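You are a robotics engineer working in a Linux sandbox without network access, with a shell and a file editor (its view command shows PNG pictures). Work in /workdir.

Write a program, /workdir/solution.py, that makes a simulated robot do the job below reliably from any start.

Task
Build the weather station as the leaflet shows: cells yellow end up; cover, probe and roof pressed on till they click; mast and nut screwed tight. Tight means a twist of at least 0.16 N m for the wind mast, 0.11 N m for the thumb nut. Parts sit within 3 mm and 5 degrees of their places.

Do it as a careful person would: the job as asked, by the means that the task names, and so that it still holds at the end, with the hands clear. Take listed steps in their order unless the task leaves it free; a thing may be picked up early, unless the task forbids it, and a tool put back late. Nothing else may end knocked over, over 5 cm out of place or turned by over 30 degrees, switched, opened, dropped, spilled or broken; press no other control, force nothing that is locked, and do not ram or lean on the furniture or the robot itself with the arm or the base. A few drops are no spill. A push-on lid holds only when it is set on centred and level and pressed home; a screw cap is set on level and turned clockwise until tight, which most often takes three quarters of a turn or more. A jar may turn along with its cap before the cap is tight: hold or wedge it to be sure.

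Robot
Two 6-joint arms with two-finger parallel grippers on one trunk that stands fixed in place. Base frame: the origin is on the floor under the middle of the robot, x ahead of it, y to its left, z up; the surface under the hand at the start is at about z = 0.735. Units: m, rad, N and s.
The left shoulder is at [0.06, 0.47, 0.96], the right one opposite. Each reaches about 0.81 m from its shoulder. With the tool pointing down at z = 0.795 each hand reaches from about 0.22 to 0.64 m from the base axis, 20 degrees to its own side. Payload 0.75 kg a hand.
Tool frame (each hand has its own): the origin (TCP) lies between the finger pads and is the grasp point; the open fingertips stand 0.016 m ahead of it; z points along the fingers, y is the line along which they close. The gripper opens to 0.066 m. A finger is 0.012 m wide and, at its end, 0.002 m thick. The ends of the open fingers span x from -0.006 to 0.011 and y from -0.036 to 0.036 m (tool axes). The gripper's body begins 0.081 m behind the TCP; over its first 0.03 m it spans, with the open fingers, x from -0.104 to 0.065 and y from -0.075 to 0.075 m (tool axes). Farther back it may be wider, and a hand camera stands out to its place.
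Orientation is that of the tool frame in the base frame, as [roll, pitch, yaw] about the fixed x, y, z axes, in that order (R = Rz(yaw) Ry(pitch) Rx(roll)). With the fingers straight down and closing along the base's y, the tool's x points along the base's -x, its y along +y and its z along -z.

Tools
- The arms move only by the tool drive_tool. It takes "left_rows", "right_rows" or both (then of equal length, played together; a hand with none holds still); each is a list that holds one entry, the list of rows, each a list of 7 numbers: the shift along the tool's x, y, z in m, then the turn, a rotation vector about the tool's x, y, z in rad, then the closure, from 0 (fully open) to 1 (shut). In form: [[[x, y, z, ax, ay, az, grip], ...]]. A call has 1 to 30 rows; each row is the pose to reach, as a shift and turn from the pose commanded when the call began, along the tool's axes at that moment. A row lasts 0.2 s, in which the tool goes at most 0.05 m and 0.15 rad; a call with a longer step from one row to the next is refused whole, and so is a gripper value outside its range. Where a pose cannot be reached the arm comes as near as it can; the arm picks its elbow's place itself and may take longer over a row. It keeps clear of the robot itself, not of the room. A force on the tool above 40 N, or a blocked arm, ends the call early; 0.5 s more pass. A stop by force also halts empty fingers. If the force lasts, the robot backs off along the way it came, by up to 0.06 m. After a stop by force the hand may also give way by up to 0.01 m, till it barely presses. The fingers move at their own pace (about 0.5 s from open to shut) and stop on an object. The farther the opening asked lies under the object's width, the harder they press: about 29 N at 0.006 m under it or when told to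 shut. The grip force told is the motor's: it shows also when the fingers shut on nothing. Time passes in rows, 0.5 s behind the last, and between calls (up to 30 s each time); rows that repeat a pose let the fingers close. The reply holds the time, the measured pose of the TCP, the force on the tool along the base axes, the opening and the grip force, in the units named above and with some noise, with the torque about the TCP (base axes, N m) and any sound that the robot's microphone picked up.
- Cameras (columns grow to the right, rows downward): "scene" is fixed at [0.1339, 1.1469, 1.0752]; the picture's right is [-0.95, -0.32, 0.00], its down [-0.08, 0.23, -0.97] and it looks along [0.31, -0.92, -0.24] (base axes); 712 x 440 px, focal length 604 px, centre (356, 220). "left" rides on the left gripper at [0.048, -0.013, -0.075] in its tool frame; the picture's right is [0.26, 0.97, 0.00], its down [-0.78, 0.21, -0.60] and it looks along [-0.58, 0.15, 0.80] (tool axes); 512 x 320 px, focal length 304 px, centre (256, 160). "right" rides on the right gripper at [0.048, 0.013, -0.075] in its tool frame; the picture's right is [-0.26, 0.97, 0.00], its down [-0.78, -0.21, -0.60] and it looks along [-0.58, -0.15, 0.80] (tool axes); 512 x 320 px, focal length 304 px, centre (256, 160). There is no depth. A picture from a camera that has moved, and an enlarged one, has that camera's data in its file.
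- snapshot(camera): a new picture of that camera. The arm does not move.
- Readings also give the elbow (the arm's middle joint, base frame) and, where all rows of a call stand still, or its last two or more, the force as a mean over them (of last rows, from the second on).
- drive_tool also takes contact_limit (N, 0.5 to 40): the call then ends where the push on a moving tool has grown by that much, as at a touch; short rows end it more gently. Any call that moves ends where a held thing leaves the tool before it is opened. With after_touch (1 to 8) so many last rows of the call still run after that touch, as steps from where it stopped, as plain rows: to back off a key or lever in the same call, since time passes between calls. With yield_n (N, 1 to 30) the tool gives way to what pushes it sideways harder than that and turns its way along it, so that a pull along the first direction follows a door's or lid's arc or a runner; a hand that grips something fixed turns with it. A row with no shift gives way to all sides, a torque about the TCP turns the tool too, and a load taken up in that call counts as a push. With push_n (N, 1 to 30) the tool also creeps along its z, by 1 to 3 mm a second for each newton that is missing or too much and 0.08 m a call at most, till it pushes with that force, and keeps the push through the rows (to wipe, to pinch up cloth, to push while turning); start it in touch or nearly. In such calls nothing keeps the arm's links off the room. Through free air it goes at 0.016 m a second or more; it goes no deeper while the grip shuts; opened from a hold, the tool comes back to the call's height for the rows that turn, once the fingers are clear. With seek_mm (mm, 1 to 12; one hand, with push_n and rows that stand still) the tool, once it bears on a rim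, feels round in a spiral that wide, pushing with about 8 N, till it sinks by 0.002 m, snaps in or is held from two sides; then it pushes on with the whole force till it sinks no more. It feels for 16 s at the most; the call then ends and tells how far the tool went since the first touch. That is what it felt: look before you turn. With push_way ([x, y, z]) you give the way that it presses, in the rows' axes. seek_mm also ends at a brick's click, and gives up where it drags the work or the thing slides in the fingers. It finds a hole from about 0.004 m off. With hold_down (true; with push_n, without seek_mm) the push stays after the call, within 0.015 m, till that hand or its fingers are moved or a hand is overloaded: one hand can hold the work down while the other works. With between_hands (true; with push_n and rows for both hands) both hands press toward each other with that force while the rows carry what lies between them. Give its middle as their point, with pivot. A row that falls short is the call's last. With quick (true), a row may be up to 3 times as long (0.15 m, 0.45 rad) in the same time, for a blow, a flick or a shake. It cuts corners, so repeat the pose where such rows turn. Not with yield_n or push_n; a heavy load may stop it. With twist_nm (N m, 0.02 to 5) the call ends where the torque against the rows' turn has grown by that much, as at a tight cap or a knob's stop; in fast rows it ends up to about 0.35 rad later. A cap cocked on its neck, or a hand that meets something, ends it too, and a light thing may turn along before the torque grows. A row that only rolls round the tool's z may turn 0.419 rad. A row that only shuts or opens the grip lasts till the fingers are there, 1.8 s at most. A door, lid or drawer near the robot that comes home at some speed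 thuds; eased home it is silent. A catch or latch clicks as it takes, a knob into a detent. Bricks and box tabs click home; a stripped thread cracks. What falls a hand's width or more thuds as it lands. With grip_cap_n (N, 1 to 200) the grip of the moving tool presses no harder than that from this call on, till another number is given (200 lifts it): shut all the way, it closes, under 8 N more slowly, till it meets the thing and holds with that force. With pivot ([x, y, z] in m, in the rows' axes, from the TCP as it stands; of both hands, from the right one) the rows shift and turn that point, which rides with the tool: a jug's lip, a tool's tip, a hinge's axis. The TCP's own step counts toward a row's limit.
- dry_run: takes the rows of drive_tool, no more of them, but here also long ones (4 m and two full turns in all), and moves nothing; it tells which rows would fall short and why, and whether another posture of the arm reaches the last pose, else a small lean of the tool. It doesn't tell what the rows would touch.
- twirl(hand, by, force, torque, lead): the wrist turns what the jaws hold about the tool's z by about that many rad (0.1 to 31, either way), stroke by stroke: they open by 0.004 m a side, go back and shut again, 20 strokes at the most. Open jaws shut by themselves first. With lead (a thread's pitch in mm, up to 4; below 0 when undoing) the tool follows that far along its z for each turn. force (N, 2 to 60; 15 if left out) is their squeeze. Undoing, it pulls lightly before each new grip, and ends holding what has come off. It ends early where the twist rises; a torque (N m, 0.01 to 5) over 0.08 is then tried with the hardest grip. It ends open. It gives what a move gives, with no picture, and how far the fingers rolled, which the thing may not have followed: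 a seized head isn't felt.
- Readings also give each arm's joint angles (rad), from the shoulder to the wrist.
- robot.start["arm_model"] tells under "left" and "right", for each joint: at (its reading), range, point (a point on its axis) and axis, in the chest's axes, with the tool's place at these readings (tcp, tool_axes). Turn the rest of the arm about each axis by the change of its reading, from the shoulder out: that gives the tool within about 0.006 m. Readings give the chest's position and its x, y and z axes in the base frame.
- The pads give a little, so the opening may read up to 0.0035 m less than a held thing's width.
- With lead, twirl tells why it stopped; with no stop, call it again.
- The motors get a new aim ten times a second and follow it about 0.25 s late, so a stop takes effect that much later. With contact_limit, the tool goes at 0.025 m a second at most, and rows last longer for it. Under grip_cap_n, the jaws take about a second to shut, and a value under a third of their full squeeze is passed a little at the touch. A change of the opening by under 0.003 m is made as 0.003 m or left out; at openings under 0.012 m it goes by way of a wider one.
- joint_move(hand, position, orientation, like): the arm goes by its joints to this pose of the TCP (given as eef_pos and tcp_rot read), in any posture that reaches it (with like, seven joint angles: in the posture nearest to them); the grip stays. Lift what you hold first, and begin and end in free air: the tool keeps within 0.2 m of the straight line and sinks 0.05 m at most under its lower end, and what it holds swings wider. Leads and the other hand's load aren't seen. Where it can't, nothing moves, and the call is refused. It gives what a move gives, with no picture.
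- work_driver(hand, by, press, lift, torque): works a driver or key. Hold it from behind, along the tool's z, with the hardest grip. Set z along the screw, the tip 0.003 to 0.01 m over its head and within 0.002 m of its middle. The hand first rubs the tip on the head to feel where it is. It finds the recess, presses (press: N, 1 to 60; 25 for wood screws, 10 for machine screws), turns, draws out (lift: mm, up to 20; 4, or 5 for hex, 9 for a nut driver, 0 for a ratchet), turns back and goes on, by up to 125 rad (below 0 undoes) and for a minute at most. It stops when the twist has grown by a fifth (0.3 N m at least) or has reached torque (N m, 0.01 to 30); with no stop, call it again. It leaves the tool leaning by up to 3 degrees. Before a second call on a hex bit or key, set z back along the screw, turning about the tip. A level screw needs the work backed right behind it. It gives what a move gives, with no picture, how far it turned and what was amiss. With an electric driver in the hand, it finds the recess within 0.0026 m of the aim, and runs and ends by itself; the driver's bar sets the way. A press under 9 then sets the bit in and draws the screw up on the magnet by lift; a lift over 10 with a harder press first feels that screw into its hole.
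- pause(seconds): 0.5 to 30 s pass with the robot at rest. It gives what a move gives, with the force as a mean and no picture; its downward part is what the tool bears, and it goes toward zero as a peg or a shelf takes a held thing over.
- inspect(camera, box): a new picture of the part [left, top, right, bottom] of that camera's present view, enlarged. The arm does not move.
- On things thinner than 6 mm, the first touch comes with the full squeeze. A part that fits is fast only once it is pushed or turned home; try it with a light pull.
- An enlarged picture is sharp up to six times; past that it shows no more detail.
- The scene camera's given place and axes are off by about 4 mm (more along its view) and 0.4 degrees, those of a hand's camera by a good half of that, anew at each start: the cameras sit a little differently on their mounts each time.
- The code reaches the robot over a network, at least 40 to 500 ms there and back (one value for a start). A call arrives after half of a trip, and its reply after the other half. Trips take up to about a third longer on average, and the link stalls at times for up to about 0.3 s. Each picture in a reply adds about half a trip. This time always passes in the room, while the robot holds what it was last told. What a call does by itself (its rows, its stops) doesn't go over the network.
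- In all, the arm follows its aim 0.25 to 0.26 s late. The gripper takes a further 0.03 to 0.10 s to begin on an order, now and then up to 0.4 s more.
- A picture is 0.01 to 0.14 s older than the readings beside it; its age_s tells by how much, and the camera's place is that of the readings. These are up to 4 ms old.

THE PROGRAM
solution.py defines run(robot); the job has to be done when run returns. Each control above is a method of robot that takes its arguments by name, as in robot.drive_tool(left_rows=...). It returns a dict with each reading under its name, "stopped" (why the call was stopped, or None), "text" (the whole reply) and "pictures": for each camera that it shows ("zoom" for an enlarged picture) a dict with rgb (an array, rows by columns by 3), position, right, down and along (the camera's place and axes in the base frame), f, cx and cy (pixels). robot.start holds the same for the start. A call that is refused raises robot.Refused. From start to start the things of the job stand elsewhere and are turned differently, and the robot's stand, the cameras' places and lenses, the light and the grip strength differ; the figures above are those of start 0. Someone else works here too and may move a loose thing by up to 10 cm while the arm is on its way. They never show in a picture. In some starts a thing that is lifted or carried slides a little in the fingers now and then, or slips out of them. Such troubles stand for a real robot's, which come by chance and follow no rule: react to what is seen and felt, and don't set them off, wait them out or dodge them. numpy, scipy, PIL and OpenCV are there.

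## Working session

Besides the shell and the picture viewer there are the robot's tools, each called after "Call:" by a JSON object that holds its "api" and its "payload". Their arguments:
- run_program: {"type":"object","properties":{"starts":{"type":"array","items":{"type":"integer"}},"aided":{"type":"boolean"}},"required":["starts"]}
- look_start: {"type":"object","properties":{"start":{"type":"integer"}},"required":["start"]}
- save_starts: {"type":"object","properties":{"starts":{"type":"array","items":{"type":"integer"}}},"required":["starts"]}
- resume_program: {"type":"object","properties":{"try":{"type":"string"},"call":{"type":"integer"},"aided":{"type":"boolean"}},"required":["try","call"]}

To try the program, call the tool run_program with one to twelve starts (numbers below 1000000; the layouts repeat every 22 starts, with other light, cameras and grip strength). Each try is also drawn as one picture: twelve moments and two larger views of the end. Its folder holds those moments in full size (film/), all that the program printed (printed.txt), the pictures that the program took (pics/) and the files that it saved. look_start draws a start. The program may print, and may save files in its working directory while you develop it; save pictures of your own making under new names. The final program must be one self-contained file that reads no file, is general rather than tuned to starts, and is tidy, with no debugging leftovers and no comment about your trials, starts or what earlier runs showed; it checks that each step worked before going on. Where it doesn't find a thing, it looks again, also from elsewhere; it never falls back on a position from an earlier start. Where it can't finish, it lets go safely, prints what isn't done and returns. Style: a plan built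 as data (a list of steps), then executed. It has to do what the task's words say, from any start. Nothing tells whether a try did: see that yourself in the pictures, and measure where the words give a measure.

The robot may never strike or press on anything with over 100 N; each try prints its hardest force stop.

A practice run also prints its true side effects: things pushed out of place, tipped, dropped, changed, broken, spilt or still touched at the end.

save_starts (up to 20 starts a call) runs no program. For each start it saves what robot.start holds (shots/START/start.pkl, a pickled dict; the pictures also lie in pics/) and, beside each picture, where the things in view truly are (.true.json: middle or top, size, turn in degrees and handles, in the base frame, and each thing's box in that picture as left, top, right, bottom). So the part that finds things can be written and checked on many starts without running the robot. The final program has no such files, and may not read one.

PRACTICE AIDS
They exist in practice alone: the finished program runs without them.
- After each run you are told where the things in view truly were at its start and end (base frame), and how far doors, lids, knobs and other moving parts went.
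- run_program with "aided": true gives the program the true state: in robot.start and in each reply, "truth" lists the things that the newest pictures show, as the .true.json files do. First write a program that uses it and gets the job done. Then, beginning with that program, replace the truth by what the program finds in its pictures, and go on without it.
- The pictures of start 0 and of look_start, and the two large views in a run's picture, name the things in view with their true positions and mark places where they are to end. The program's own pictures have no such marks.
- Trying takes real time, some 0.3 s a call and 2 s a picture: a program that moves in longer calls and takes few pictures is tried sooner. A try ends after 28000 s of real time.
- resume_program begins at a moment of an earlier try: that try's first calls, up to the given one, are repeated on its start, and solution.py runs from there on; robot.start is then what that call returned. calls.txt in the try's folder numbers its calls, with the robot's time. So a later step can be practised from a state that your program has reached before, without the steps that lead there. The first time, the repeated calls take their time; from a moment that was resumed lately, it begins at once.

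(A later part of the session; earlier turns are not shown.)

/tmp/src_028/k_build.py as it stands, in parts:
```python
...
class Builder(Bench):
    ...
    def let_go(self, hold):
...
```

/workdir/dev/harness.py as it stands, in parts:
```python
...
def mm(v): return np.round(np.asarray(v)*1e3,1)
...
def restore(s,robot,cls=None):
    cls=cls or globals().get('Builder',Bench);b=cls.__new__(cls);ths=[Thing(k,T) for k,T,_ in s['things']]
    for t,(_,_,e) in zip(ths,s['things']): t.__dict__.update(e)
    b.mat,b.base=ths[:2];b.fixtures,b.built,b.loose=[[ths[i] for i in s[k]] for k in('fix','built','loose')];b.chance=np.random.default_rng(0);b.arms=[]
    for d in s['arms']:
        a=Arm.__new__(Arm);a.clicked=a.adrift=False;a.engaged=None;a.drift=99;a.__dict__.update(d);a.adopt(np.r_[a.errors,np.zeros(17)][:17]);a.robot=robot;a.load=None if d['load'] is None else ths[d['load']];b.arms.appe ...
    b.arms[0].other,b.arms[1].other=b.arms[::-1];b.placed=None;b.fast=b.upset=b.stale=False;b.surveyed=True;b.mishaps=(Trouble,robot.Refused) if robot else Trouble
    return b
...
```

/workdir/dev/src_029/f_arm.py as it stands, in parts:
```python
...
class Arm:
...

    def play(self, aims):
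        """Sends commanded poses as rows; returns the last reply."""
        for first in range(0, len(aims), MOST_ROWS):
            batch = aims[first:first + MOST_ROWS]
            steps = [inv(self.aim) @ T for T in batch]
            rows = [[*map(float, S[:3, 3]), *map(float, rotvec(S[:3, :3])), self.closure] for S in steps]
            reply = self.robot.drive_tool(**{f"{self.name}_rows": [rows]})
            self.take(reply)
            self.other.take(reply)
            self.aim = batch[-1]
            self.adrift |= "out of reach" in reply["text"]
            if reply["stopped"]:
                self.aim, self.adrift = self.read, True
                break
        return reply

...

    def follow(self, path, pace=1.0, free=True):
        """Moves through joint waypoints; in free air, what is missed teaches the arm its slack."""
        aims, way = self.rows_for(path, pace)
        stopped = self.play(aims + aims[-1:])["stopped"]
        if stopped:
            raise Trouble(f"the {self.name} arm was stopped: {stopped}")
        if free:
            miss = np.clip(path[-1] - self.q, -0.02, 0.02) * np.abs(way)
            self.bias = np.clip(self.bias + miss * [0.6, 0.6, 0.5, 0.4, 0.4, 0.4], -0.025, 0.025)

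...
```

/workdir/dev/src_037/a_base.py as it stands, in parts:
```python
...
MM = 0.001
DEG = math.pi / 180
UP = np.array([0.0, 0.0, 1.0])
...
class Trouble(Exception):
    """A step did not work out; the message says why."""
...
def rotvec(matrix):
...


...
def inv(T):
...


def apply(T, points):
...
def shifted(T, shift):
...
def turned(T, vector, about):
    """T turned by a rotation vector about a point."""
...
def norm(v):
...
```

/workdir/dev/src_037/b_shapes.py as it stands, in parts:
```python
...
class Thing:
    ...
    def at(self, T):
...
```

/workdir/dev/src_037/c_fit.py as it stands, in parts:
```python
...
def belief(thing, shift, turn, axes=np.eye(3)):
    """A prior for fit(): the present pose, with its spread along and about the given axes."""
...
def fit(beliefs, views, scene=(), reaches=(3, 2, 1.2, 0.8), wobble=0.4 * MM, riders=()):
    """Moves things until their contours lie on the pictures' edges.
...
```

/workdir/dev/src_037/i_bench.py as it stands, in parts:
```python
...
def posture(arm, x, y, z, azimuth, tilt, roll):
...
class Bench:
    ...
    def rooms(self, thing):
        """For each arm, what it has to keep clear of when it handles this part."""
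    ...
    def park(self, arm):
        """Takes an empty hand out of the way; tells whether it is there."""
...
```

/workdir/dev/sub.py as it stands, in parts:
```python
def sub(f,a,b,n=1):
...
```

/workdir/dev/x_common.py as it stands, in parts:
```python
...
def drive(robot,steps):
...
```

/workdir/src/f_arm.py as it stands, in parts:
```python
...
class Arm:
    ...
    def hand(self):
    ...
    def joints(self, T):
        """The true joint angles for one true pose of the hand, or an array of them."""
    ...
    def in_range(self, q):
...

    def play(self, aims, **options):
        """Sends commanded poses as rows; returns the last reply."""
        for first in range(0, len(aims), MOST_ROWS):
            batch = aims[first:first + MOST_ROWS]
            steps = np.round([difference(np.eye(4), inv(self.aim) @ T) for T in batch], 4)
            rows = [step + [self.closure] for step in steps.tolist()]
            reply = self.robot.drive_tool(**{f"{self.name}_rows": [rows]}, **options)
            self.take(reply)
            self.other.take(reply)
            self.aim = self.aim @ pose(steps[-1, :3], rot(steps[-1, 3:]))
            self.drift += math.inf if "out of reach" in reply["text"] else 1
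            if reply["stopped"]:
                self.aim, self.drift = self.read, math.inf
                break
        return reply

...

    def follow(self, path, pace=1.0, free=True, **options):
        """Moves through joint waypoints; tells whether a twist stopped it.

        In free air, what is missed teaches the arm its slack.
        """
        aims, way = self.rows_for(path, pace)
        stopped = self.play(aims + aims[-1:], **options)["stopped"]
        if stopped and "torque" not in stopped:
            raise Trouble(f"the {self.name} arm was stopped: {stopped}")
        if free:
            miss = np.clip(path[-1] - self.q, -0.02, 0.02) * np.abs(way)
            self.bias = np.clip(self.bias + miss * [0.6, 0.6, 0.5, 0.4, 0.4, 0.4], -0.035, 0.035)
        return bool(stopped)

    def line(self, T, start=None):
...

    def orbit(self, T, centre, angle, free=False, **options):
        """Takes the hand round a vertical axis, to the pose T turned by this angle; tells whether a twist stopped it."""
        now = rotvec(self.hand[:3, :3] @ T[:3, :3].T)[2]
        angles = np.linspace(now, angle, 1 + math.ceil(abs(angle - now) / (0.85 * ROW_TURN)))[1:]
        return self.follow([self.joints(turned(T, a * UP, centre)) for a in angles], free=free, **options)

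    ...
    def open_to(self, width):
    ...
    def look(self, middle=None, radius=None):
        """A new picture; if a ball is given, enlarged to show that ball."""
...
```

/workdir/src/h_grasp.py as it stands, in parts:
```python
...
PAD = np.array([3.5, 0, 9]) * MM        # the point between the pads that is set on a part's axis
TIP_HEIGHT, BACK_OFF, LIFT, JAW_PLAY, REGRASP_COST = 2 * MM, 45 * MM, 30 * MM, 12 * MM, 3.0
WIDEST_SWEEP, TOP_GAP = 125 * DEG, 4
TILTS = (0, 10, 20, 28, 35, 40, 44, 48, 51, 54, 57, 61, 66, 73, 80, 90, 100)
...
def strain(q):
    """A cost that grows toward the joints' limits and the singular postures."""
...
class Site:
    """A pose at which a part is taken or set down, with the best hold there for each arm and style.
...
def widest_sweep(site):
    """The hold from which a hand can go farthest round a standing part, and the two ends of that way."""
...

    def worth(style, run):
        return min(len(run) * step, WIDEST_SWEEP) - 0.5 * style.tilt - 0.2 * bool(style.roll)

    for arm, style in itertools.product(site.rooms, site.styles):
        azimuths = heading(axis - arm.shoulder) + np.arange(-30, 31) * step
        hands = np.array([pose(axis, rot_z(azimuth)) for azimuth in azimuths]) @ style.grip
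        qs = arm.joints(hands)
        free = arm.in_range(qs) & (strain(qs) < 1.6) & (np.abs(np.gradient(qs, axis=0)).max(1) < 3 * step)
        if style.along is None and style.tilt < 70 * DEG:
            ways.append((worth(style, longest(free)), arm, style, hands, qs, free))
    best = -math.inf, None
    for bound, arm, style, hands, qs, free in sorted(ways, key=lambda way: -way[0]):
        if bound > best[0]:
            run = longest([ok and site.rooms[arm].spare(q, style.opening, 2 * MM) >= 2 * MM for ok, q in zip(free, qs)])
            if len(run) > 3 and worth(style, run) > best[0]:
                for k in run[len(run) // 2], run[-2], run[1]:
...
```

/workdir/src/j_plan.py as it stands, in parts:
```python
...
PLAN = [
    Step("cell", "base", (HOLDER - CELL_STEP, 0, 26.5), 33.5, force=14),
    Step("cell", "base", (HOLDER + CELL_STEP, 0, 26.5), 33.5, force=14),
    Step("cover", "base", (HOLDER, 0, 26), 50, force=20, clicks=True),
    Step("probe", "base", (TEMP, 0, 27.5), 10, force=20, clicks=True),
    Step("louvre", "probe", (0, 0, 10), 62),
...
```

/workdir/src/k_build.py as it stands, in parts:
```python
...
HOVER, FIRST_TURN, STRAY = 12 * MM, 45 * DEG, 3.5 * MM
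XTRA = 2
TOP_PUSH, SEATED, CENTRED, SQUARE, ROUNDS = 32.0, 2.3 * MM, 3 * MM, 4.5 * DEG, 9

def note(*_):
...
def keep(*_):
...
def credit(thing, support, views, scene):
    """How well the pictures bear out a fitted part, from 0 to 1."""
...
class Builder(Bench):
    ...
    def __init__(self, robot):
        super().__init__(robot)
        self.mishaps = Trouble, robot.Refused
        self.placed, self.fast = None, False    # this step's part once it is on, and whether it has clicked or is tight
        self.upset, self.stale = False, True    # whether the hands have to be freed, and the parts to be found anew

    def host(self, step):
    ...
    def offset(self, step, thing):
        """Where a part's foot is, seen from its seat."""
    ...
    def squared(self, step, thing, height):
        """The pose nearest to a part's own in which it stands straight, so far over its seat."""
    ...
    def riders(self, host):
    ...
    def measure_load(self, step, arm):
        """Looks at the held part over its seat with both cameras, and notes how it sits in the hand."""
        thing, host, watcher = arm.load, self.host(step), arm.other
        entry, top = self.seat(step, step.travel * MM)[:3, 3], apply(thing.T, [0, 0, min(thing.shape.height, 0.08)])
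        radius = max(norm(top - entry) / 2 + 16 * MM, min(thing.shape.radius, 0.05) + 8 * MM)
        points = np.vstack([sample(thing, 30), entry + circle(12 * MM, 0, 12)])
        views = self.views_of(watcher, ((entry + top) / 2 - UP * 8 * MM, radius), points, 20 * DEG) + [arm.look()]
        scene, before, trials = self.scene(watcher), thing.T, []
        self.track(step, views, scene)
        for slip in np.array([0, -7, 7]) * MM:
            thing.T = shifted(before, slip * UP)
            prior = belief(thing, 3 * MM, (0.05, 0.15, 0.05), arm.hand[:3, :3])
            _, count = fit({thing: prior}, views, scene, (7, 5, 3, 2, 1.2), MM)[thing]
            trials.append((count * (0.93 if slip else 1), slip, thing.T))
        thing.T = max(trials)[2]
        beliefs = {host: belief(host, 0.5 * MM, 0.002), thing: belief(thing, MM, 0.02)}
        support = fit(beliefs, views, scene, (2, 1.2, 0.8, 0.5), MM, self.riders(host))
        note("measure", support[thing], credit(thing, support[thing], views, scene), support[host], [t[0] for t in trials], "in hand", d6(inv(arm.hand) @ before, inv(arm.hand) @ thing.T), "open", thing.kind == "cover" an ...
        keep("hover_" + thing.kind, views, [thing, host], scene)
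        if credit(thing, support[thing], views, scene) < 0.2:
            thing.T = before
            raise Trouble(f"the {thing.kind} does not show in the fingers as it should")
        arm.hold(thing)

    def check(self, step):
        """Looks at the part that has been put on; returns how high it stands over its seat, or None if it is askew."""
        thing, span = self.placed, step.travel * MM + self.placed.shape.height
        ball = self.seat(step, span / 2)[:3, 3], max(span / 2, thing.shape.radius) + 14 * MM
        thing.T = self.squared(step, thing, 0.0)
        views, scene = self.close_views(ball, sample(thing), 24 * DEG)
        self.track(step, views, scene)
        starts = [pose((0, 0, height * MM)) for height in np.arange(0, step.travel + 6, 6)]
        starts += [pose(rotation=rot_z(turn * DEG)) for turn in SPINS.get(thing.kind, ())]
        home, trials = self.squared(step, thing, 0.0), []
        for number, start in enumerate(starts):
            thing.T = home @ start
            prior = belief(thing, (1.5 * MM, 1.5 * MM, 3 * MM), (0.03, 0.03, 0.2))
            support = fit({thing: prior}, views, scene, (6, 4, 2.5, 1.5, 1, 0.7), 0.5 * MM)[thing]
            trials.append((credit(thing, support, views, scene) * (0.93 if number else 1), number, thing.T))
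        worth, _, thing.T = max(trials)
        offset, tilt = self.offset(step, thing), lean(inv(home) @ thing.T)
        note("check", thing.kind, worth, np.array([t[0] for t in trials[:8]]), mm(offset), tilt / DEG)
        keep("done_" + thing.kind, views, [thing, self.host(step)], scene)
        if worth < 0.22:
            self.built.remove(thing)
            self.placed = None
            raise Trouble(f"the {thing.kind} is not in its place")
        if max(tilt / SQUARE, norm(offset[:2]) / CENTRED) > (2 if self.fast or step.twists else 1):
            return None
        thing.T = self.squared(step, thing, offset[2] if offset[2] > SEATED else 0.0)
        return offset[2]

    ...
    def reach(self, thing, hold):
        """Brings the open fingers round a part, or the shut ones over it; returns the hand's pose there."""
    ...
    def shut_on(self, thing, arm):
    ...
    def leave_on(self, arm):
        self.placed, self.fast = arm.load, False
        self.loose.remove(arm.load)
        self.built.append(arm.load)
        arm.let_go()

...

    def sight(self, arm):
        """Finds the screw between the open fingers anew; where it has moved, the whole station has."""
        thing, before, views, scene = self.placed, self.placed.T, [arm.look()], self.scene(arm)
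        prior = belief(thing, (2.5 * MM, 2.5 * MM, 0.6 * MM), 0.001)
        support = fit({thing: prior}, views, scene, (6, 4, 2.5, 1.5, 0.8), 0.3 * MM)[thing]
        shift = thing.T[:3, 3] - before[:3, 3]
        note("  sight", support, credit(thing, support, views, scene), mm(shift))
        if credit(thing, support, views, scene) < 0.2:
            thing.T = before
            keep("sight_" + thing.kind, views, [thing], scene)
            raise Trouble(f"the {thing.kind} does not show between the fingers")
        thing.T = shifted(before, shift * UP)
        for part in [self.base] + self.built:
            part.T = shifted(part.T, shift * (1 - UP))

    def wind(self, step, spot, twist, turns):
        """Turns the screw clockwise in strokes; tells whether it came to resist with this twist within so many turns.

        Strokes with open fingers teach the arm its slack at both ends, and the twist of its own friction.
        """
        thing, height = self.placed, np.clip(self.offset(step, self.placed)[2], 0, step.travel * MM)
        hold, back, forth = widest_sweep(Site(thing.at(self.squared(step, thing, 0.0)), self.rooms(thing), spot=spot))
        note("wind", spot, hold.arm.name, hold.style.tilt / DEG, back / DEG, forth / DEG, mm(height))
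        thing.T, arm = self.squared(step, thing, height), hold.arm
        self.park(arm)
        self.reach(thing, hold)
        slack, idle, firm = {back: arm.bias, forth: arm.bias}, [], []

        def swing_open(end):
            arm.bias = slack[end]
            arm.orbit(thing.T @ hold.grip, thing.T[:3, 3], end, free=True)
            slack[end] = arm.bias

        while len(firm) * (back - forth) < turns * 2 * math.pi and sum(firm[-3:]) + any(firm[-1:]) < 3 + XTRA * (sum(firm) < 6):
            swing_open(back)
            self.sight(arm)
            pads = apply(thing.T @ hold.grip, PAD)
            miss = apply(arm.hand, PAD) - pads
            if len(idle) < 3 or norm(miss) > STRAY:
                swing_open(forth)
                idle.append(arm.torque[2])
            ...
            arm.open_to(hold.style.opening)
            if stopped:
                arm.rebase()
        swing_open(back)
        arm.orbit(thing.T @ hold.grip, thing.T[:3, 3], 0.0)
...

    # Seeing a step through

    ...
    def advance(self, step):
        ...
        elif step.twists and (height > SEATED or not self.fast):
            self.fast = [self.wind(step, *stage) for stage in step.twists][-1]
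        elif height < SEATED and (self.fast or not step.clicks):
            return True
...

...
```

```bash
cd /workdir; cat dev/sub.py; cat > /tmp/ed.py <<'EOF'
exec(open('dev/sub.py').read())
s=open('src/k_build.py').read()
a=s.index('    def sight(self, arm):');b=s.index('    # Seeing a step through')
s=s[:a]+'''    def sight(self, arm):
        """Finds the screw between the open fingers anew, as the arm's readings have it in this posture."""
        thing, views, scene = self.placed, [arm.look()], self.scene(arm)
        before = thing.T
        prior = belief(thing, (2.5 * MM, 2.5 * MM, 0.6 * MM), 0.001)
        support = fit({thing: prior}, views, scene, (6, 4, 2.5, 1.5, 0.8), 0.3 * MM)[thing]
        note("  sight", support, credit(thing, support, views, scene), mm(thing.T[:3, 3] - before[:3, 3]))
        thing.T = shifted(before, thing.T[:3, 3] - before[:3, 3])
        if credit(thing, support, views, scene) < 0.2:
            keep("sight_" + thing.kind, views, [thing], scene)
            raise Trouble(f"the {thing.kind} does not show between the fingers")

    def wind(self, step, spot, twist, turns):
        """Turns the screw clockwise in strokes; tells whether it came to resist with this twist within so many turns.

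        Strokes with open fingers teach the arm its slack at both ends, and the twist of its own friction.
        """
        thing = self.placed
        hold, back, forth = widest_sweep(Site(thing.at(self.squared(step, thing, 0.0)), self.rooms(thing), spot=spot))
        note("wind", spot, hold.arm.name, hold.style.tilt / DEG, back / DEG, forth / DEG, mm(self.offset(step, thing)))
        thing.T, arm = self.squared(step, thing, np.clip(self.offset(step, thing)[2], 0, step.travel * MM)), hold.arm
        self.park(arm)
        self.reach(thing, hold)
        slack, idle, firm, tight = {back: arm.bias, forth: arm.bias}, [], [], False

        def swing_open(end):
            arm.bias = slack[end]
            arm.orbit(thing.T @ hold.grip, thing.T[:3, 3], end, free=True)
            slack[end] = arm.bias

        while not tight and len(firm) * (back - forth) < turns * 2 * math.pi:
            swing_open(back)
            self.sight(arm)
            pads = apply(thing.T @ hold.grip, PAD)
            miss = apply(arm.hand, PAD) - pads
            if len(idle) < 3 or norm(apply(arm.hand, PAD) - pads) > STRAY:
                swing_open(forth)
                idle.append(arm.torque[2])
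                note("  idle", mm(miss), arm.torque[2], mm(apply(arm.hand, PAD) - pads))
                if len(idle) > len(firm) + 9:
                    raise Trouble(f"the fingers cannot follow the {thing.kind}")
                continue
            self.shut_on(thing, arm)
            axis, arm.bias = pads + arm.hand[:3, 1] * (arm.hand[:3, 1] @ (arm.hand[:3, 3] - pads)), slack[forth]
            h0 = arm.hand
            arm.orbit(shifted(arm.hand, -MM * UP), axis, forth - back)
            firm.append(arm.torque[2] - np.median(idle) > twist)
            tight = firm[-1] and any(firm[-3:-1])
            note("  STROKE", len(firm), "FIRM" if firm[-1] else "", f"a={rotvec(arm.hand[:3, :3] @ h0[:3, :3].T)[2] / DEG:.0f}", arm.torque[2] - np.median(idle), "miss", mm(miss), "end", mm(apply(arm.hand @ inv(h0), axis) - axis), mm(arm.width), "at", mm(self.offset(step, thing)))
            arm.open_to(hold.style.opening)
        swing_open(back)
        arm.orbit(thing.T @ hold.grip, thing.T[:3, 3], 0.0)
        arm.let_go()
        return tight

'''+s[b:]
open('src/k_build.py','w').write(s)
sub('k','XTRA = 2\n','')
sub('k','''            self.fast = [self.wind(step, *stage) for stage in step.twists][-1]
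''','''            stage = step.twists[self.windings % len(step.twists)]
            self.fast = self.wind(step, *stage) and stage is step.twists[-1]
            self.windings += 1
''')
sub('k','''        self.placed, self.fast = arm.load, False
        self.loose.remove''','''        self.placed, self.fast, self.windings = arm.load, False, 0
        self.loose.remove''')
sub('k','''        self.upset, self.stale = False, True ''','''        self.windings = 0                       # how many of its twists it has been through
        self.upset, self.stale = False, True ''')
sub('k','''        worth, _, thing.T = max(trials)
        offset, tilt''','''        worth, _, thing.T = max(trials)
        beliefs = {host: belief(host, 0.5 * MM, 0.002), thing: belief(thing, (1.5 * MM, 1.5 * MM, 3 * MM), (0.03, 0.03, 0.2))}
        fit(beliefs, views, scene, (2.5, 1.5, 0.8, 0.5), 1.5 * MM, self.riders(host))
        offset, tilt''')
sub('k','''        thing, span = self.placed, step.travel * MM + self.placed.shape.height
''','''        thing, host, span = self.placed, self.host(step), step.travel * MM + self.placed.shape.height
''')
sub('k','''[thing, self.host(step)], scene)
        if worth''','''[thing, host], scene)
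        if worth''')
sub('f','''        """Moves through joint waypoints; tells whether a twist stopped it.

        In free air, what is missed teaches the arm its slack.
        """
''','''        """Moves through joint waypoints.  In free air, what is missed teaches the arm its slack."""
''')
sub('f','def follow(self, path, pace=1.0, free=True, **options):','def follow(self, path, pace=1.0, free=True):')
sub('f','''aims[-1:], **options)["stopped"]
        if stopped and "torque" not in stopped:''','''aims[-1:])["stopped"]
        if stopped:''')
sub('f','''        return bool(stopped)
''','')
sub('f','def play(self, aims, **options):','def play(self, aims):')
sub('f','[rows]}, **options)','[rows]})')
sub('f','''free=False, **options):
        """Takes the hand round a vertical axis, to the pose T turned by this angle; tells whether a twist stopped it."""''','''free=False):
        """Takes the hand round a vertical axis, to the pose T turned by this angle."""''')
sub('f','''return self.follow([self.joints(turned(T, a * UP, centre)) for a in angles], free=free, **options)''','''self.follow([self.joints(turned(T, a * UP, centre)) for a in angles], free=free)''')
sub('h','free = arm.in_range(qs) & (strain(qs) < 1.6) & (np.abs','free = arm.in_range(qs) & (strain(qs) < 1.6) & (qs[:, 2] > LEAST_BEND)\n        free &= (np.abs')
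sub('h','.max(1) < 3 * step)','.max(1) < 3 * step)')
sub('h','WIDEST_SWEEP, TOP_GAP = 125 * DEG, 4','WIDEST_SWEEP, LEAST_BEND, TOP_GAP = 125 * DEG, 0.66, 4')
EOF
python3 /tmp/ed.py; sed -i 's/free &= (np.abs(np.gradient(qs, axis=0)).max(1) < 3 \* step)/free \&= np.abs(np.gradient(qs, axis=0)).max(1) < 3 * step/' src/h_grasp.py; grep -n "free" src/h_grasp.py; sed -i 's/b.placed=None;b.fast=/b.placed=None;b.windings=0;b.fast=/' dev/harness.py
cat > dev/t_full.py <<'EOF'
def run(robot): drive(robot,PLAN)
EOF
python3 dev/build.py dev/t_full.py; python3 dev/lint.py
```

```text
def sub(f,a,b,n=1):
    f=f if '/' in f else __import__('glob').glob(f'src/{f}_*.py')[0]
    s=open(f).read();assert s.count(a)==n,(f,a,s.count(a));open(f,'w').write(s.replace(a,b))
216:    def longest(free):
217:        labels, count = ndimage.label(free)
227:        free = arm.in_range(qs) & (strain(qs) < 1.6) & (qs[:, 2] > LEAST_BEND)
228:        free &= np.abs(np.gradient(qs, axis=0)).max(1) < 3 * step
230:            ways.append((worth(style, longest(free)), arm, style, hands, qs, free))
232:    for bound, arm, style, hands, qs, free in sorted(ways, key=lambda way: -way[0]):
234:            run = longest([ok and site.rooms[arm].spare(q, style.opening, 2 * MM) >= 2 * MM for ok, q in zip(free, qs)])
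2336 lines
unused ['MOTION', 'START', 'WANT', 'WAYS', '_', 'field', 'run', 'sys', 'wrap']
unused methods []
unknown attrs []
```

Call:
{"api": "run_program", "payload": {"starts": [22,23,24,25,26,27,28,29,30,31,32,33]}}

```text
start 22: the program ran to its end; ended at 3307 s after 1355 calls; force stops 0; side effects: none; picture: runs/039_start22/film.png
truly, at the start (base frame, m): penlight cell middle [0.611, 0.104, 0.769], turned 56.0 degrees; penlight cell middle [0.583, 0.55, 0.769], turned -136.0 degrees; shield louvre middle [0.386, 0.139, 0.75], turned 74.0 degrees; shield louvre middle [0.379, 0.513, 0.748], turned 134.0 degrees; shield louvre middle [0.437, 0.35, 0.75], turned -40.0 degrees; shield louvre middle [0.49, 0.538, 0.75], turned -93.0 degrees; rain tube middle [0.448, 0.035, 0.779], turned -173.0 degrees; rain funnel middle [0.407, -0.314, 0.751], turned 86.0 degrees; cup rotor middle [0.675, -0.259, 0.759], turned 128.0 degrees; spacer ring middle [0.54, -0.286, 0.745], turned -169.0 degrees; wind vane middle [0.645, -0.026, 0.764], turned -90.0 degrees; cell cover middle [0.549, 0.616, 0.754], turned -40.0 degrees; temperature probe middle [0.63, 0.365, 0.786], turned -90.0 degrees; shield roof middle [0.557, 0.361, 0.753], turned 121.0 degrees; wind mast middle [0.54, -0.075, 0.834], turned -90.0 degrees; thumb nut middle [0.396, -0.06, 0.752], turned 40.0 degrees
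truly, at the end (base frame, m): shield louvre middle [0.54, 0.259, 0.801], turned 140.0 degrees; shield louvre middle [0.54, 0.259, 0.827], turned -147.0 degrees; shield louvre middle [0.539, 0.259, 0.788], turned 76.0 degrees; shield louvre middle [0.54, 0.259, 0.814], turned 57.0 degrees; rain tube middle [0.538, 0.039, 0.805], turned -130.0 degrees; rain funnel middle [0.538, 0.039, 0.845], turned -164.0 degrees; cup rotor middle [0.537, 0.127, 0.885], turned 100.0 degrees; spacer ring middle [0.539, 0.114, 0.904], turned -33.0 degrees; wind vane middle [0.541, 0.12, 0.928], turned 78.0 degrees; cell cover middle [0.539, 0.184, 0.798], turned 90.0 degrees; shield roof middle [0.54, 0.259, 0.845], turned 114.0 degrees; wind mast middle [0.539, 0.114, 0.856], turned -122.0 degrees; thumb nut middle [0.539, 0.114, 0.941], turned 90.0 degrees
cell: the cell is not where it was
ALL DONE

start 23: the program ran to its end; ended at 3207 s after 1282 calls; force stops 0; side effects: none; picture: runs/039_start23/film.png
truly, at the start (base frame, m): penlight cell middle [0.395, 0.259, 0.769], turned 74.0 degrees; penlight cell middle [0.569, 0.558, 0.76], turned 159.0 degrees; shield louvre middle [0.416, 0.045, 0.75], turned 174.0 degrees; shield louvre middle [0.344, 0.44, 0.741], turned -166.0 degrees; shield louvre middle [0.645, 0.201, 0.75], turned -152.0 degrees; shield louvre middle [0.521, 0.35, 0.75], turned 8.0 degrees; rain tube middle [0.412, 0.208, 0.779], turned -162.0 degrees; rain funnel middle [0.404, -0.12, 0.76], turned -62.0 degrees; cup rotor middle [0.621, -0.266, 0.759], turned 93.0 degrees; spacer ring middle [0.571, -0.082, 0.748], turned 6.0 degrees; wind vane middle [0.567, -0.175, 0.764], turned -178.0 degrees; cell cover middle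 [0.65, 0.488, 0.758], turned 38.0 degrees; temperature probe middle [0.63, 0.315, 0.786], turned -90.0 degrees; shield roof middle [0.509, 0.484, 0.753], turned 59.0 degrees; wind mast middle [0.54, -0.125, 0.834], turned -90.0 degrees; thumb nut middle [0.404, -0.36, 0.743], turned -176.0 degrees
truly, at the end (base frame, m): shield louvre middle [0.539, 0.212, 0.814], turned 153.0 degrees; shield louvre middle [0.539, 0.212, 0.827], turned -57.0 degrees; shield louvre middle [0.539, 0.213, 0.788], turned 164.0 degrees; shield louvre middle [0.539, 0.212, 0.801], turned 52.0 degrees; rain tube middle [0.537, -0.007, 0.805], turned 98.0 degrees; rain funnel middle [0.537, -0.007, 0.845], turned -140.0 degrees; cup rotor middle [0.535, 0.08, 0.885], turned 97.0 degrees; spacer ring middle [0.537, 0.067, 0.904], turned -81.0 degrees; wind vane middle [0.531, 0.068, 0.928], turned 176.0 degrees; cell cover middle [0.538, 0.137, 0.798], turned 89.0 degrees; shield roof middle [0.539, 0.212, 0.844], turned 160.0 degrees; wind mast middle [0.537, 0.067, 0.856], turned -111.0 degrees; thumb nut middle [0.537, 0.067, 0.941], turned 130.0 degrees
tube: the station is not where it was
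ALL DONE

start 24: the program ran to its end; ended at 4617 s after 2035 calls; force stops 0; side effects: none; picture: runs/039_start24/film.png
truly, at the start (base frame, m): penlight cell middle [0.688, 0.356, 0.769], turned -11.0 degrees; penlight cell middle [0.526, 0.564, 0.76], turned 20.0 degrees; shield louvre middle [0.436, 0.295, 0.75], turned -105.0 degrees; shield louvre middle [0.393, 0.416, 0.75], turned -166.0 degrees; shield louvre middle [0.435, 0.192, 0.75], turned -101.0 degrees; shield louvre middle [0.395, 0.113, 0.75], turned -8.0 degrees; rain tube middle [0.413, 0.005, 0.779], turned -129.0 degrees; rain funnel middle [0.474, -0.16, 0.76], turned -101.0 degrees; cup rotor middle [0.649, -0.34, 0.752], turned 10.0 degrees; spacer ring middle [0.49, -0.365, 0.739], turned 108.0 degrees; wind vane middle [0.615, -0.229, 0.764], turned -10.0 degrees; cell cover middle [0.582, 0.314, 0.758], turned 98.0 degrees; temperature probe middle [0.63, 0.315, 0.786], turned -90.0 degrees; shield roof middle [0.665, 0.54, 0.751], turned -112.0 degrees; wind mast middle [0.54, -0.125, 0.834], turned -90.0 degrees; thumb nut middle [0.51, -0.29, 0.752], turned 70.0 degrees
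truly, at the end (base frame, m): shield louvre middle [0.541, 0.21, 0.801], turned -7.0 degrees; shield louvre middle [0.541, 0.21, 0.827], turned -36.0 degrees; shield louvre middle [0.541, 0.21, 0.788], turned 25.0 degrees; shield louvre middle [0.541, 0.21, 0.814], turned 122.0 degrees; rain tube middle [0.54, -0.009, 0.805], turned 172.0 degrees; rain funnel middle [0.54, -0.009, 0.845], turned -18.0 degrees; cup rotor middle [0.649, -0.34, 0.752], turned 10.0 degrees; spacer ring middle [0.49, -0.365, 0.739], turned 108.0 degrees; wind vane middle [0.615, -0.229, 0.764], turned -10.0 degrees; cell cover middle [0.54, 0.135, 0.798], turned 90.0 degrees; shield roof middle [0.541, 0.21, 0.844], turned 170.0 degrees; wind mast middle [0.334, -0.005, 0.75], turned 88.0 degrees; thumb nut middle [0.51, -0.29, 0.752], turned 70.0 degrees
mast: the left arm was stopped: stopped in row 7 (left hand): the held thing left the tool; the commanded pose is now the measured one
mast: the mast is nowhere to be seen
mast: the mast is nowhere to be seen
mast: the mast is nowhere to be seen
mast: the mast is nowhere to be seen
mast: the mast is nowhere to be seen
mast: the mast is nowhere to be seen
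mast: the mast is nowhere to be seen
mast: the mast is nowhere to be seen
GAVE UP mast

start 25: the program ran to its end; ended at 3396 s after 1224 calls; force stops 0; side effects: none; picture: runs/039_start25/film.png
truly, at the start (base frame, m): penlight cell middle [0.518, 0.328, 0.769], turned -157.0 degrees; penlight cell middle [0.474, 0.366, 0.769], turned -62.0 degrees; shield louvre middle [0.447, 0.087, 0.75], turned -163.0 degrees; shield louvre middle [0.418, 0.461, 0.75], turned 91.0 degrees; shield louvre middle [0.601, 0.455, 0.75], turned 52.0 degrees; shield louvre middle [0.446, 0.201, 0.75], turned 16.0 degrees; rain tube middle [0.479, -0.199, 0.779], turned 137.0 degrees; rain funnel middle [0.494, -0.323, 0.76], turned -20.0 degrees; cup rotor middle [0.691, -0.322, 0.759], turned 17.0 degrees; spacer ring middle [0.588, -0.214, 0.748], turned 78.0 degrees; wind vane middle [0.645, -0.126, 0.764], turned -90.0 degrees; cell cover middle [0.692, 0.418, 0.758], turned -114.0 degrees; temperature probe middle [0.63, 0.265, 0.786], turned -90.0 degrees; shield roof middle [0.492, 0.474, 0.753], turned -70.0 degrees; wind mast middle [0.54, -0.175, 0.834], turned -90.0 degrees; thumb nut middle [0.509, -0.417, 0.743], turned -78.0 degrees
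truly, at the end (base frame, m): shield louvre middle [0.539, 0.161, 0.801], turned -175.0 degrees; shield louvre middle [0.539, 0.161, 0.827], turned -167.0 degrees; shield louvre middle [0.54, 0.161, 0.814], turned 117.0 degrees; shield louvre middle [0.54, 0.161, 0.788], turned -123.0 degrees; rain tube middle [0.534, -0.058, 0.805], turned -156.0 degrees; rain funnel middle [0.533, -0.058, 0.845], turned 105.0 degrees; cup rotor middle [0.548, 0.021, 0.885], turned 23.0 degrees; spacer ring middle [0.535, 0.016, 0.904], turned 169.0 degrees; wind vane middle [0.533, 0.011, 0.928], turned -114.0 degrees; cell cover middle [0.537, 0.086, 0.798], turned 89.0 degrees; shield roof middle [0.539, 0.161, 0.845], turned 107.0 degrees; wind mast middle [0.535, 0.016, 0.856], turned -3.0 degrees; thumb nut middle [0.535, 0.016, 0.941], turned -103.0 degrees
ALL DONE

start 26: the program ran to its end; ended at 5124 s after 2467 calls; force stops 0; side effects: none; picture: runs/039_start26/film.png
truly, at the start (base frame, m): penlight cell middle [0.485, 0.273, 0.769], turned 28.0 degrees; penlight cell middle [0.587, 0.407, 0.769], turned -37.0 degrees; shield louvre middle [0.547, 0.329, 0.75], turned -29.0 degrees; shield louvre middle [0.292, 0.334, 0.741], turned 93.0 degrees; shield louvre middle [0.696, 0.394, 0.749], turned 1.0 degrees; shield louvre middle [0.694, 0.512, 0.741], turned -90.0 degrees; rain tube middle [0.463, -0.415, 0.77], turned 144.0 degrees; rain funnel middle [0.439, 0.023, 0.76], turned -65.0 degrees; cup rotor middle [0.674, -0.363, 0.759], turned 34.0 degrees; spacer ring middle [0.476, -0.308, 0.748], turned -170.0 degrees; wind vane middle [0.641, 0.072, 0.764], turned 86.0 degrees; cell cover middle [0.53, 0.519, 0.749], turned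 -121.0 degrees; temperature probe middle [0.63, 0.265, 0.786], turned -90.0 degrees; shield roof middle [0.526, 0.417, 0.753], turned 148.0 degrees; wind mast middle [0.54, -0.175, 0.834], turned -90.0 degrees; thumb nut middle [0.548, -0.319, 0.752], turned -66.0 degrees
truly, at the end (base frame, m): shield louvre middle [0.539, 0.161, 0.788], turned 13.0 degrees; shield louvre middle [0.539, 0.161, 0.814], turned 177.0 degrees; shield louvre middle [0.539, 0.161, 0.801], turned -55.0 degrees; shield louvre middle [0.539, 0.161, 0.827], turned 168.0 degrees; rain tube middle [0.537, -0.058, 0.805], turned 60.0 degrees; rain funnel middle [0.537, -0.058, 0.845], turned -75.0 degrees; cup rotor middle [0.427, 0.428, 0.759], turned 129.0 degrees; spacer ring middle [0.476, -0.308, 0.748], turned -170.0 degrees; wind vane middle [0.641, 0.072, 0.764], turned 86.0 degrees; cell cover middle [0.538, 0.087, 0.798], turned 89.0 degrees; shield roof middle [0.539, 0.162, 0.844], turned 21.0 degrees; wind mast middle [0.537, 0.017, 0.856], turned -107.0 degrees; thumb nut middle [0.548, -0.319, 0.752], turned -66.0 degrees
louvre: the louvre is not where it was
rotor: the rotor does not go in
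rotor: the rotor does not go in
rotor: the rotor does not go in
rotor: the rotor does not go in
rotor: the rotor does not go in
rotor: the rotor does not go in
rotor: the rotor does not go in
rotor: the station is not where it was
rotor: the rotor does not go in
GAVE UP rotor

start 27: the program ran to its end; ended at 4765 s after 2205 calls; force stops 0; side effects: none; picture: runs/039_start27/film.png
truly, at the start (base frame, m): penlight cell middle [0.52, 0.297, 0.769], turned -45.0 degrees; penlight cell middle [0.61, 0.319, 0.769], turned -119.0 degrees; shield louvre middle [0.454, -0.026, 0.75], turned -3.0 degrees; shield louvre middle [0.323, 0.23, 0.741], turned -53.0 degrees; shield louvre middle [0.449, 0.204, 0.75], turned -173.0 degrees; shield louvre middle [0.423, 0.095, 0.75], turned -174.0 degrees; rain tube middle [0.449, -0.428, 0.779], turned 109.0 degrees; rain funnel middle [0.393, -0.151, 0.76], turned 64.0 degrees; cup rotor middle [0.543, -0.478, 0.759], turned 3.0 degrees; spacer ring middle [0.586, -0.273, 0.748], turned -60.0 degrees; wind vane middle [0.636, -0.065, 0.764], turned 81.0 degrees; cell cover middle [0.627, 0.377, 0.758], turned -27.0 degrees; temperature probe middle [0.63, 0.165, 0.786], turned -90.0 degrees; shield roof middle [0.54, 0.374, 0.753], turned -92.0 degrees; wind mast middle [0.54, -0.275, 0.834], turned -90.0 degrees; thumb nut middle [0.392, -0.258, 0.752], turned 130.0 degrees
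truly, at the end (base frame, m): shield louvre middle [0.54, 0.061, 0.788], turned 1.0 degrees; shield louvre middle [0.54, 0.061, 0.827], turned 81.0 degrees; shield louvre middle [0.54, 0.061, 0.814], turned -80.0 degrees; shield louvre middle [0.54, 0.061, 0.801], turned 97.0 degrees; rain tube middle [0.54, -0.159, 0.805], turned -104.0 degrees; rain funnel middle [0.54, -0.16, 0.845], turned -47.0 degrees; cup rotor middle [0.539, -0.071, 0.885], turned 95.0 degrees; spacer ring middle [0.54, -0.085, 0.904], turned -31.0 degrees; wind vane middle [0.636, -0.065, 0.764], turned 81.0 degrees; cell cover middle [0.54, -0.015, 0.798], turned 91.0 degrees; shield roof middle [0.54, 0.061, 0.845], turned -161.0 degrees; wind mast middle [0.54, -0.085, 0.856], turned -112.0 degrees; thumb nut middle [0.392, -0.258, 0.752], turned 130.0 degrees
louvre: the louvre is not where it was
louvre: the station is not where it was
louvre: the station is not where it was
louvre: the station is not where it was
mast: the fingers did not get the mast
vane: no hand can bring the vane to its place
vane: the station's base is nowhere to be seen
vane: no hand can bring the vane to its place
vane: no hand can bring the vane to its place
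vane: the station's base is nowhere to be seen
vane: no hand can bring the vane to its place
vane: no hand can bring the vane to its place
vane: no hand can bring the vane to its place
vane: no hand can bring the vane to its place
GAVE UP vane

start 28: the program ran to its end; ended at 3546 s after 1453 calls; force stops 0; side effects: none; picture: runs/039_start28/film.png
truly, at the start (base frame, m): penlight cell middle [0.581, 0.279, 0.769], turned -155.0 degrees; penlight cell middle [0.527, 0.367, 0.769], turned -132.0 degrees; shield louvre middle [0.516, 0.283, 0.75], turned -96.0 degrees; shield louvre middle [0.373, 0.446, 0.747], turned -100.0 degrees; shield louvre middle [0.692, 0.327, 0.75], turned 176.0 degrees; shield louvre middle [0.591, 0.517, 0.741], turned 165.0 degrees; rain tube middle [0.549, -0.415, 0.77], turned -21.0 degrees; rain funnel middle [0.408, -0.413, 0.751], turned 66.0 degrees; cup rotor middle [0.683, -0.351, 0.759], turned -88.0 degrees; spacer ring middle [0.632, -0.196, 0.748], turned 88.0 degrees; wind vane middle [0.426, 0.038, 0.764], turned -117.0 degrees; cell cover middle [0.671, 0.443, 0.758], turned 173.0 degrees; temperature probe middle [0.63, 0.265, 0.786], turned -90.0 degrees; shield roof middle [0.392, 0.25, 0.753], turned 37.0 degrees; wind mast middle [0.54, -0.175, 0.834], turned -90.0 degrees; thumb nut middle [0.479, -0.292, 0.752], turned -27.0 degrees
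truly, at the end (base frame, m): shield louvre middle [0.537, 0.164, 0.788], turned -35.0 degrees; shield louvre middle [0.537, 0.164, 0.814], turned 12.0 degrees; shield louvre middle [0.537, 0.164, 0.801], turned 136.0 degrees; shield louvre middle [0.536, 0.164, 0.827], turned 46.0 degrees; rain tube middle [0.533, -0.055, 0.805], turned -65.0 degrees; rain funnel middle [0.533, -0.055, 0.845], turned -27.0 degrees; cup rotor middle [0.533, 0.006, 0.885], turned -94.0 degrees; spacer ring middle [0.534, 0.019, 0.904], turned 84.0 degrees; wind vane middle [0.529, 0.016, 0.928], turned -145.0 degrees; cell cover middle [0.535, 0.089, 0.798], turned 89.0 degrees; shield roof middle [0.537, 0.164, 0.845], turned 177.0 degrees; wind mast middle [0.534, 0.019, 0.856], turned -106.0 degrees; thumb nut middle [0.534, 0.019, 0.941], turned -52.0 degrees
louvre: the station is not where it was
ALL DONE

start 29: the program ran to its end; ended at 5611 s after 2554 calls; force stops 0; side effects: none; picture: runs/039_start29/film.png
truly, at the start (base frame, m): penlight cell middle [0.451, 0.255, 0.769], turned 147.0 degrees; penlight cell middle [0.574, 0.383, 0.769], turned 103.0 degrees; shield louvre middle [0.432, 0.312, 0.75], turned 6.0 degrees; shield louvre middle [0.378, 0.412, 0.748], turned 115.0 degrees; shield louvre middle [0.438, 0.075, 0.75], turned -63.0 degrees; shield louvre middle [0.556, 0.294, 0.75], turned -152.0 degrees; rain tube middle [0.394, -0.178, 0.779], turned -122.0 degrees; rain funnel middle [0.494, -0.408, 0.751], turned 12.0 degrees; cup rotor middle [0.692, -0.405, 0.752], turned -114.0 degrees; spacer ring middle [0.444, -0.247, 0.748], turned 144.0 degrees; wind vane middle [0.645, -0.126, 0.764], turned -90.0 degrees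; cell cover middle [0.574, 0.488, 0.757], turned -176.0 degrees; temperature probe middle [0.63, 0.265, 0.786], turned -90.0 degrees; shield roof middle [0.659, 0.458, 0.753], turned 135.0 degrees; wind mast middle [0.54, -0.175, 0.834], turned -90.0 degrees; thumb nut middle [0.57, -0.224, 0.752], turned 141.0 degrees
truly, at the end (base frame, m): shield louvre middle [0.539, 0.159, 0.814], turned 85.0 degrees; shield louvre middle [0.539, 0.159, 0.827], turned -39.0 degrees; shield louvre middle [0.54, 0.159, 0.788], turned -20.0 degrees; shield louvre middle [0.539, 0.159, 0.801], turned -114.0 degrees; rain tube middle [0.541, -0.062, 0.805], turned 3.0 degrees; rain funnel middle [0.541, -0.062, 0.845], turned -64.0 degrees; cup rotor middle [0.479, 0.04, 0.771], turned 51.0 degrees; spacer ring middle [0.444, -0.247, 0.748], turned 145.0 degrees; wind vane middle [0.645, -0.126, 0.764], turned -90.0 degrees; cell cover middle [0.541, 0.084, 0.798], turned 90.0 degrees; shield roof middle [0.539, 0.159, 0.845], turned 138.0 degrees; wind mast middle [0.541, 0.014, 0.856], turned -110.0 degrees; thumb nut middle [0.57, -0.224, 0.752], turned 141.0 degrees
louvre: the louvre is not where it was
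rotor: the rotor does not go in
rotor: the fingers cannot get at the rotor
rotor: the rotor does not go in
rotor: the rotor does not go in
rotor: the rotor does not go in
rotor: the rotor is not in its place
rotor: the rotor is nowhere to be seen
rotor: the rotor is nowhere to be seen
rotor: the rotor is nowhere to be seen
GAVE UP rotor

start 30: the program ran to its end; ended at 4419 s after 1853 calls; force stops 0; side effects: none; picture: runs/039_start30/film.png
truly, at the start (base frame, m): penlight cell middle [0.43, 0.253, 0.769], turned 114.0 degrees; penlight cell middle [0.59, 0.397, 0.769], turned -95.0 degrees; shield louvre middle [0.499, 0.471, 0.75], turned -7.0 degrees; shield louvre middle [0.392, 0.373, 0.75], turned 107.0 degrees; shield louvre middle [0.684, 0.504, 0.746], turned 178.0 degrees; shield louvre middle [0.694, 0.376, 0.75], turned 161.0 degrees; rain tube middle [0.442, -0.128, 0.779], turned 31.0 degrees; rain funnel middle [0.541, -0.244, 0.76], turned 75.0 degrees; cup rotor middle [0.463, -0.419, 0.752], turned -138.0 degrees; spacer ring middle [0.416, -0.191, 0.748], turned -125.0 degrees; wind vane middle [0.634, 0.037, 0.764], turned 79.0 degrees; cell cover middle [0.585, 0.51, 0.754], turned 157.0 degrees; temperature probe middle [0.63, 0.265, 0.786], turned -90.0 degrees; shield roof middle [0.526, 0.26, 0.753], turned -112.0 degrees; wind mast middle [0.54, -0.175, 0.834], turned -90.0 degrees; thumb nut middle [0.456, -0.289, 0.752], turned 54.0 degrees
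truly, at the end (base frame, m): shield louvre middle [0.537, 0.163, 0.814], turned 129.0 degrees; shield louvre middle [0.537, 0.163, 0.788], turned 142.0 degrees; shield louvre middle [0.537, 0.163, 0.827], turned 143.0 degrees; shield louvre middle [0.537, 0.163, 0.801], turned 100.0 degrees; rain tube middle [0.532, -0.056, 0.805], turned 99.0 degrees; rain funnel middle [0.532, -0.056, 0.845], turned 69.0 degrees; cup rotor middle [0.546, 0.014, 0.885], turned -16.0 degrees; spacer ring middle [0.534, 0.018, 0.904], turned -32.0 degrees; wind vane middle [0.634, 0.037, 0.764], turned 79.0 degrees; cell cover middle [0.535, 0.088, 0.798], turned 87.0 degrees; shield roof middle [0.537, 0.163, 0.844], turned -153.0 degrees; wind mast middle [0.534, 0.018, 0.856], turned -107.0 degrees; thumb nut middle [0.456, -0.289, 0.752], turned 54.0 degrees
ring: the ring is not where it was
vane: no hand can bring the vane to its place
vane: no hand can bring the vane to its place
vane: no hand can bring the vane to its place
vane: no hand can bring the vane to its place
vane: no hand can bring the vane to its place
vane: no hand can bring the vane to its place
vane: no hand can bring the vane to its place
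vane: no hand can bring the vane to its place
vane: no hand can bring the vane to its place
GAVE UP vane

start 31: the program ran to its end; ended at 2227 s after 1104 calls; force stops 0; side effects: none; picture: runs/039_start31/film.png
truly, at the start (base frame, m): penlight cell middle [0.594, 0.364, 0.769], turned -168.0 degrees; penlight cell middle [0.567, 0.556, 0.76], turned 43.0 degrees; shield louvre middle [0.401, 0.282, 0.75], turned 49.0 degrees; shield louvre middle [0.321, 0.447, 0.741], turned 107.0 degrees; shield louvre middle [0.626, 0.068, 0.75], turned -4.0 degrees; shield louvre middle [0.518, 0.402, 0.75], turned 46.0 degrees; rain tube middle [0.602, -0.362, 0.77], turned -51.0 degrees; rain funnel middle [0.632, -0.13, 0.76], turned 115.0 degrees; cup rotor middle [0.678, -0.239, 0.759], turned 80.0 degrees; wind vane middle [0.417, 0.067, 0.764], turned 124.0 degrees; cell cover middle [0.678, 0.52, 0.758], turned -120.0 degrees; temperature probe middle [0.63, 0.315, 0.786], turned -90.0 degrees; shield roof middle [0.463, 0.522, 0.753], turned -156.0 degrees; wind mast middle [0.54, -0.125, 0.834], turned -90.0 degrees; thumb nut middle [0.469, -0.21, 0.752], turned -122.0 degrees; weather station base middle [0.54, 0.1, 0.774], turned -90.0 degrees
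truly, at the end (base frame, m): shield louvre middle [0.54, 0.211, 0.788], turned -118.0 degrees; shield louvre middle [0.321, 0.447, 0.741], turned 107.0 degrees; shield louvre middle [0.626, 0.068, 0.75], turned -4.0 degrees; shield louvre middle [0.518, 0.402, 0.75], turned 46.0 degrees; rain tube middle [0.602, -0.362, 0.77], turned -51.0 degrees; rain funnel middle [0.632, -0.13, 0.76], turned 115.0 degrees; cup rotor middle [0.678, -0.239, 0.759], turned 80.0 degrees; spacer ring middle [0.459, -0.347, 0.739], turned 21.0 degrees; wind vane middle [0.417, 0.067, 0.764], turned 124.0 degrees; cell cover middle [0.54, 0.135, 0.798], turned 90.0 degrees; temperature probe middle [0.54, 0.211, 0.808], turned -101.0 degrees; shield roof middle [0.463, 0.522, 0.753], turned -156.0 degrees; wind mast middle [0.54, -0.125, 0.834], turned -90.0 degrees; thumb nut middle [0.469, -0.21, 0.752], turned -122.0 degrees
louvre: no hand can bring the louvre to its place
louvre: no hand can bring the louvre to its place
louvre: no hand can bring the louvre to its place
louvre: no hand can bring the louvre to its place
louvre: no hand can bring the louvre to its place
louvre: no hand can bring the louvre to its place
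louvre: no hand can bring the louvre to its place
louvre: no hand can bring the louvre to its place
louvre: no hand can bring the louvre to its place
GAVE UP louvre

start 32: the program ran to its end; ended at 3175 s after 1315 calls; force stops 0; side effects: none; picture: runs/039_start32/film.png
truly, at the start (base frame, m): penlight cell middle [0.63, 0.208, 0.769], turned 166.0 degrees; penlight cell middle [0.497, 0.249, 0.769], turned -55.0 degrees; shield louvre middle [0.397, 0.054, 0.75], turned -128.0 degrees; shield louvre middle [0.387, 0.336, 0.75], turned 178.0 degrees; shield louvre middle [0.384, 0.205, 0.749], turned 98.0 degrees; shield louvre middle [0.643, 0.132, 0.75], turned -127.0 degrees; rain tube middle [0.465, 0.037, 0.779], turned -10.0 degrees; rain funnel middle [0.451, -0.294, 0.76], turned 67.0 degrees; cup rotor middle [0.638, -0.362, 0.759], turned 162.0 degrees; spacer ring middle [0.53, -0.345, 0.748], turned -74.0 degrees; wind vane middle [0.645, -0.126, 0.764], turned -90.0 degrees; cell cover middle [0.453, 0.518, 0.749], turned -97.0 degrees; temperature probe middle [0.63, 0.265, 0.786], turned -90.0 degrees; shield roof middle [0.593, 0.517, 0.744], turned 14.0 degrees; wind mast middle [0.54, -0.175, 0.834], turned -90.0 degrees; thumb nut middle [0.529, -0.292, 0.752], turned 70.0 degrees
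truly, at the end (base frame, m): shield louvre middle [0.539, 0.161, 0.814], turned -108.0 degrees; shield louvre middle [0.539, 0.161, 0.827], turned -131.0 degrees; shield louvre middle [0.539, 0.161, 0.801], turned 168.0 degrees; shield louvre middle [0.539, 0.161, 0.788], turned -165.0 degrees; rain tube middle [0.536, -0.057, 0.805], turned -42.0 degrees; rain funnel middle [0.536, -0.057, 0.845], turned -25.0 degrees; cup rotor middle [0.524, 0.022, 0.885], turned 158.0 degrees; spacer ring middle [0.536, 0.017, 0.904], turned -97.0 degrees; wind vane middle [0.536, 0.011, 0.928], turned -95.0 degrees; cell cover middle [0.538, 0.087, 0.798], turned 89.0 degrees; shield roof middle [0.539, 0.162, 0.844], turned -120.0 degrees; wind mast middle [0.537, 0.017, 0.856], turned -109.0 degrees; thumb nut middle [0.537, 0.017, 0.941], turned 168.0 degrees
louvre: the louvre is not where it was
ALL DONE

start 33: the program ran to its end; ended at 4533 s after 1660 calls; force stops 0; side effects: none; picture: runs/039_start33/film.png
truly, at the start (base frame, m): penlight cell middle [0.432, 0.306, 0.76], turned 115.0 degrees; penlight cell middle [0.632, 0.331, 0.769], turned 140.0 degrees; shield louvre middle [0.451, 0.132, 0.75], turned -104.0 degrees; shield louvre middle [0.394, 0.391, 0.741], turned 12.0 degrees; shield louvre middle [0.518, 0.446, 0.75], turned 124.0 degrees; shield louvre middle [0.584, 0.254, 0.75], turned -24.0 degrees; rain tube middle [0.493, -0.117, 0.779], turned 79.0 degrees; rain funnel middle [0.541, -0.417, 0.753], turned -15.0 degrees; cup rotor middle [0.665, -0.347, 0.759], turned 174.0 degrees; spacer ring middle [0.576, -0.241, 0.748], turned -15.0 degrees; wind vane middle [0.699, -0.192, 0.764], turned 66.0 degrees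; cell cover middle [0.73, 0.42, 0.758], turned 139.0 degrees; temperature probe middle [0.68, 0.265, 0.786], turned -90.0 degrees; shield roof middle [0.622, 0.497, 0.75], turned -140.0 degrees; wind mast middle [0.59, -0.175, 0.834], turned -90.0 degrees; thumb nut middle [0.486, -0.24, 0.752], turned 91.0 degrees
truly, at the end (base frame, m): shield louvre middle [0.588, 0.168, 0.801], turned -64.0 degrees; shield louvre middle [0.588, 0.168, 0.827], turned 150.0 degrees; shield louvre middle [0.588, 0.168, 0.814], turned -164.0 degrees; shield louvre middle [0.588, 0.168, 0.788], turned -9.0 degrees; rain tube middle [0.585, -0.051, 0.805], turned 152.0 degrees; rain funnel middle [0.585, -0.051, 0.845], turned 94.0 degrees; cup rotor middle [0.575, 0.015, 0.885], turned -142.0 degrees; spacer ring middle [0.586, 0.023, 0.904], turned -30.0 degrees; wind vane middle [0.588, 0.029, 0.928], turned 68.0 degrees; cell cover middle [0.587, 0.093, 0.798], turned 88.0 degrees; shield roof middle [0.588, 0.168, 0.844], turned 89.0 degrees; wind mast middle [0.586, 0.023, 0.856], turned -101.0 degrees; thumb nut middle [0.586, 0.023, 0.941], turned -180.0 degrees
cover: the cover is not where it was
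ALL DONE
```

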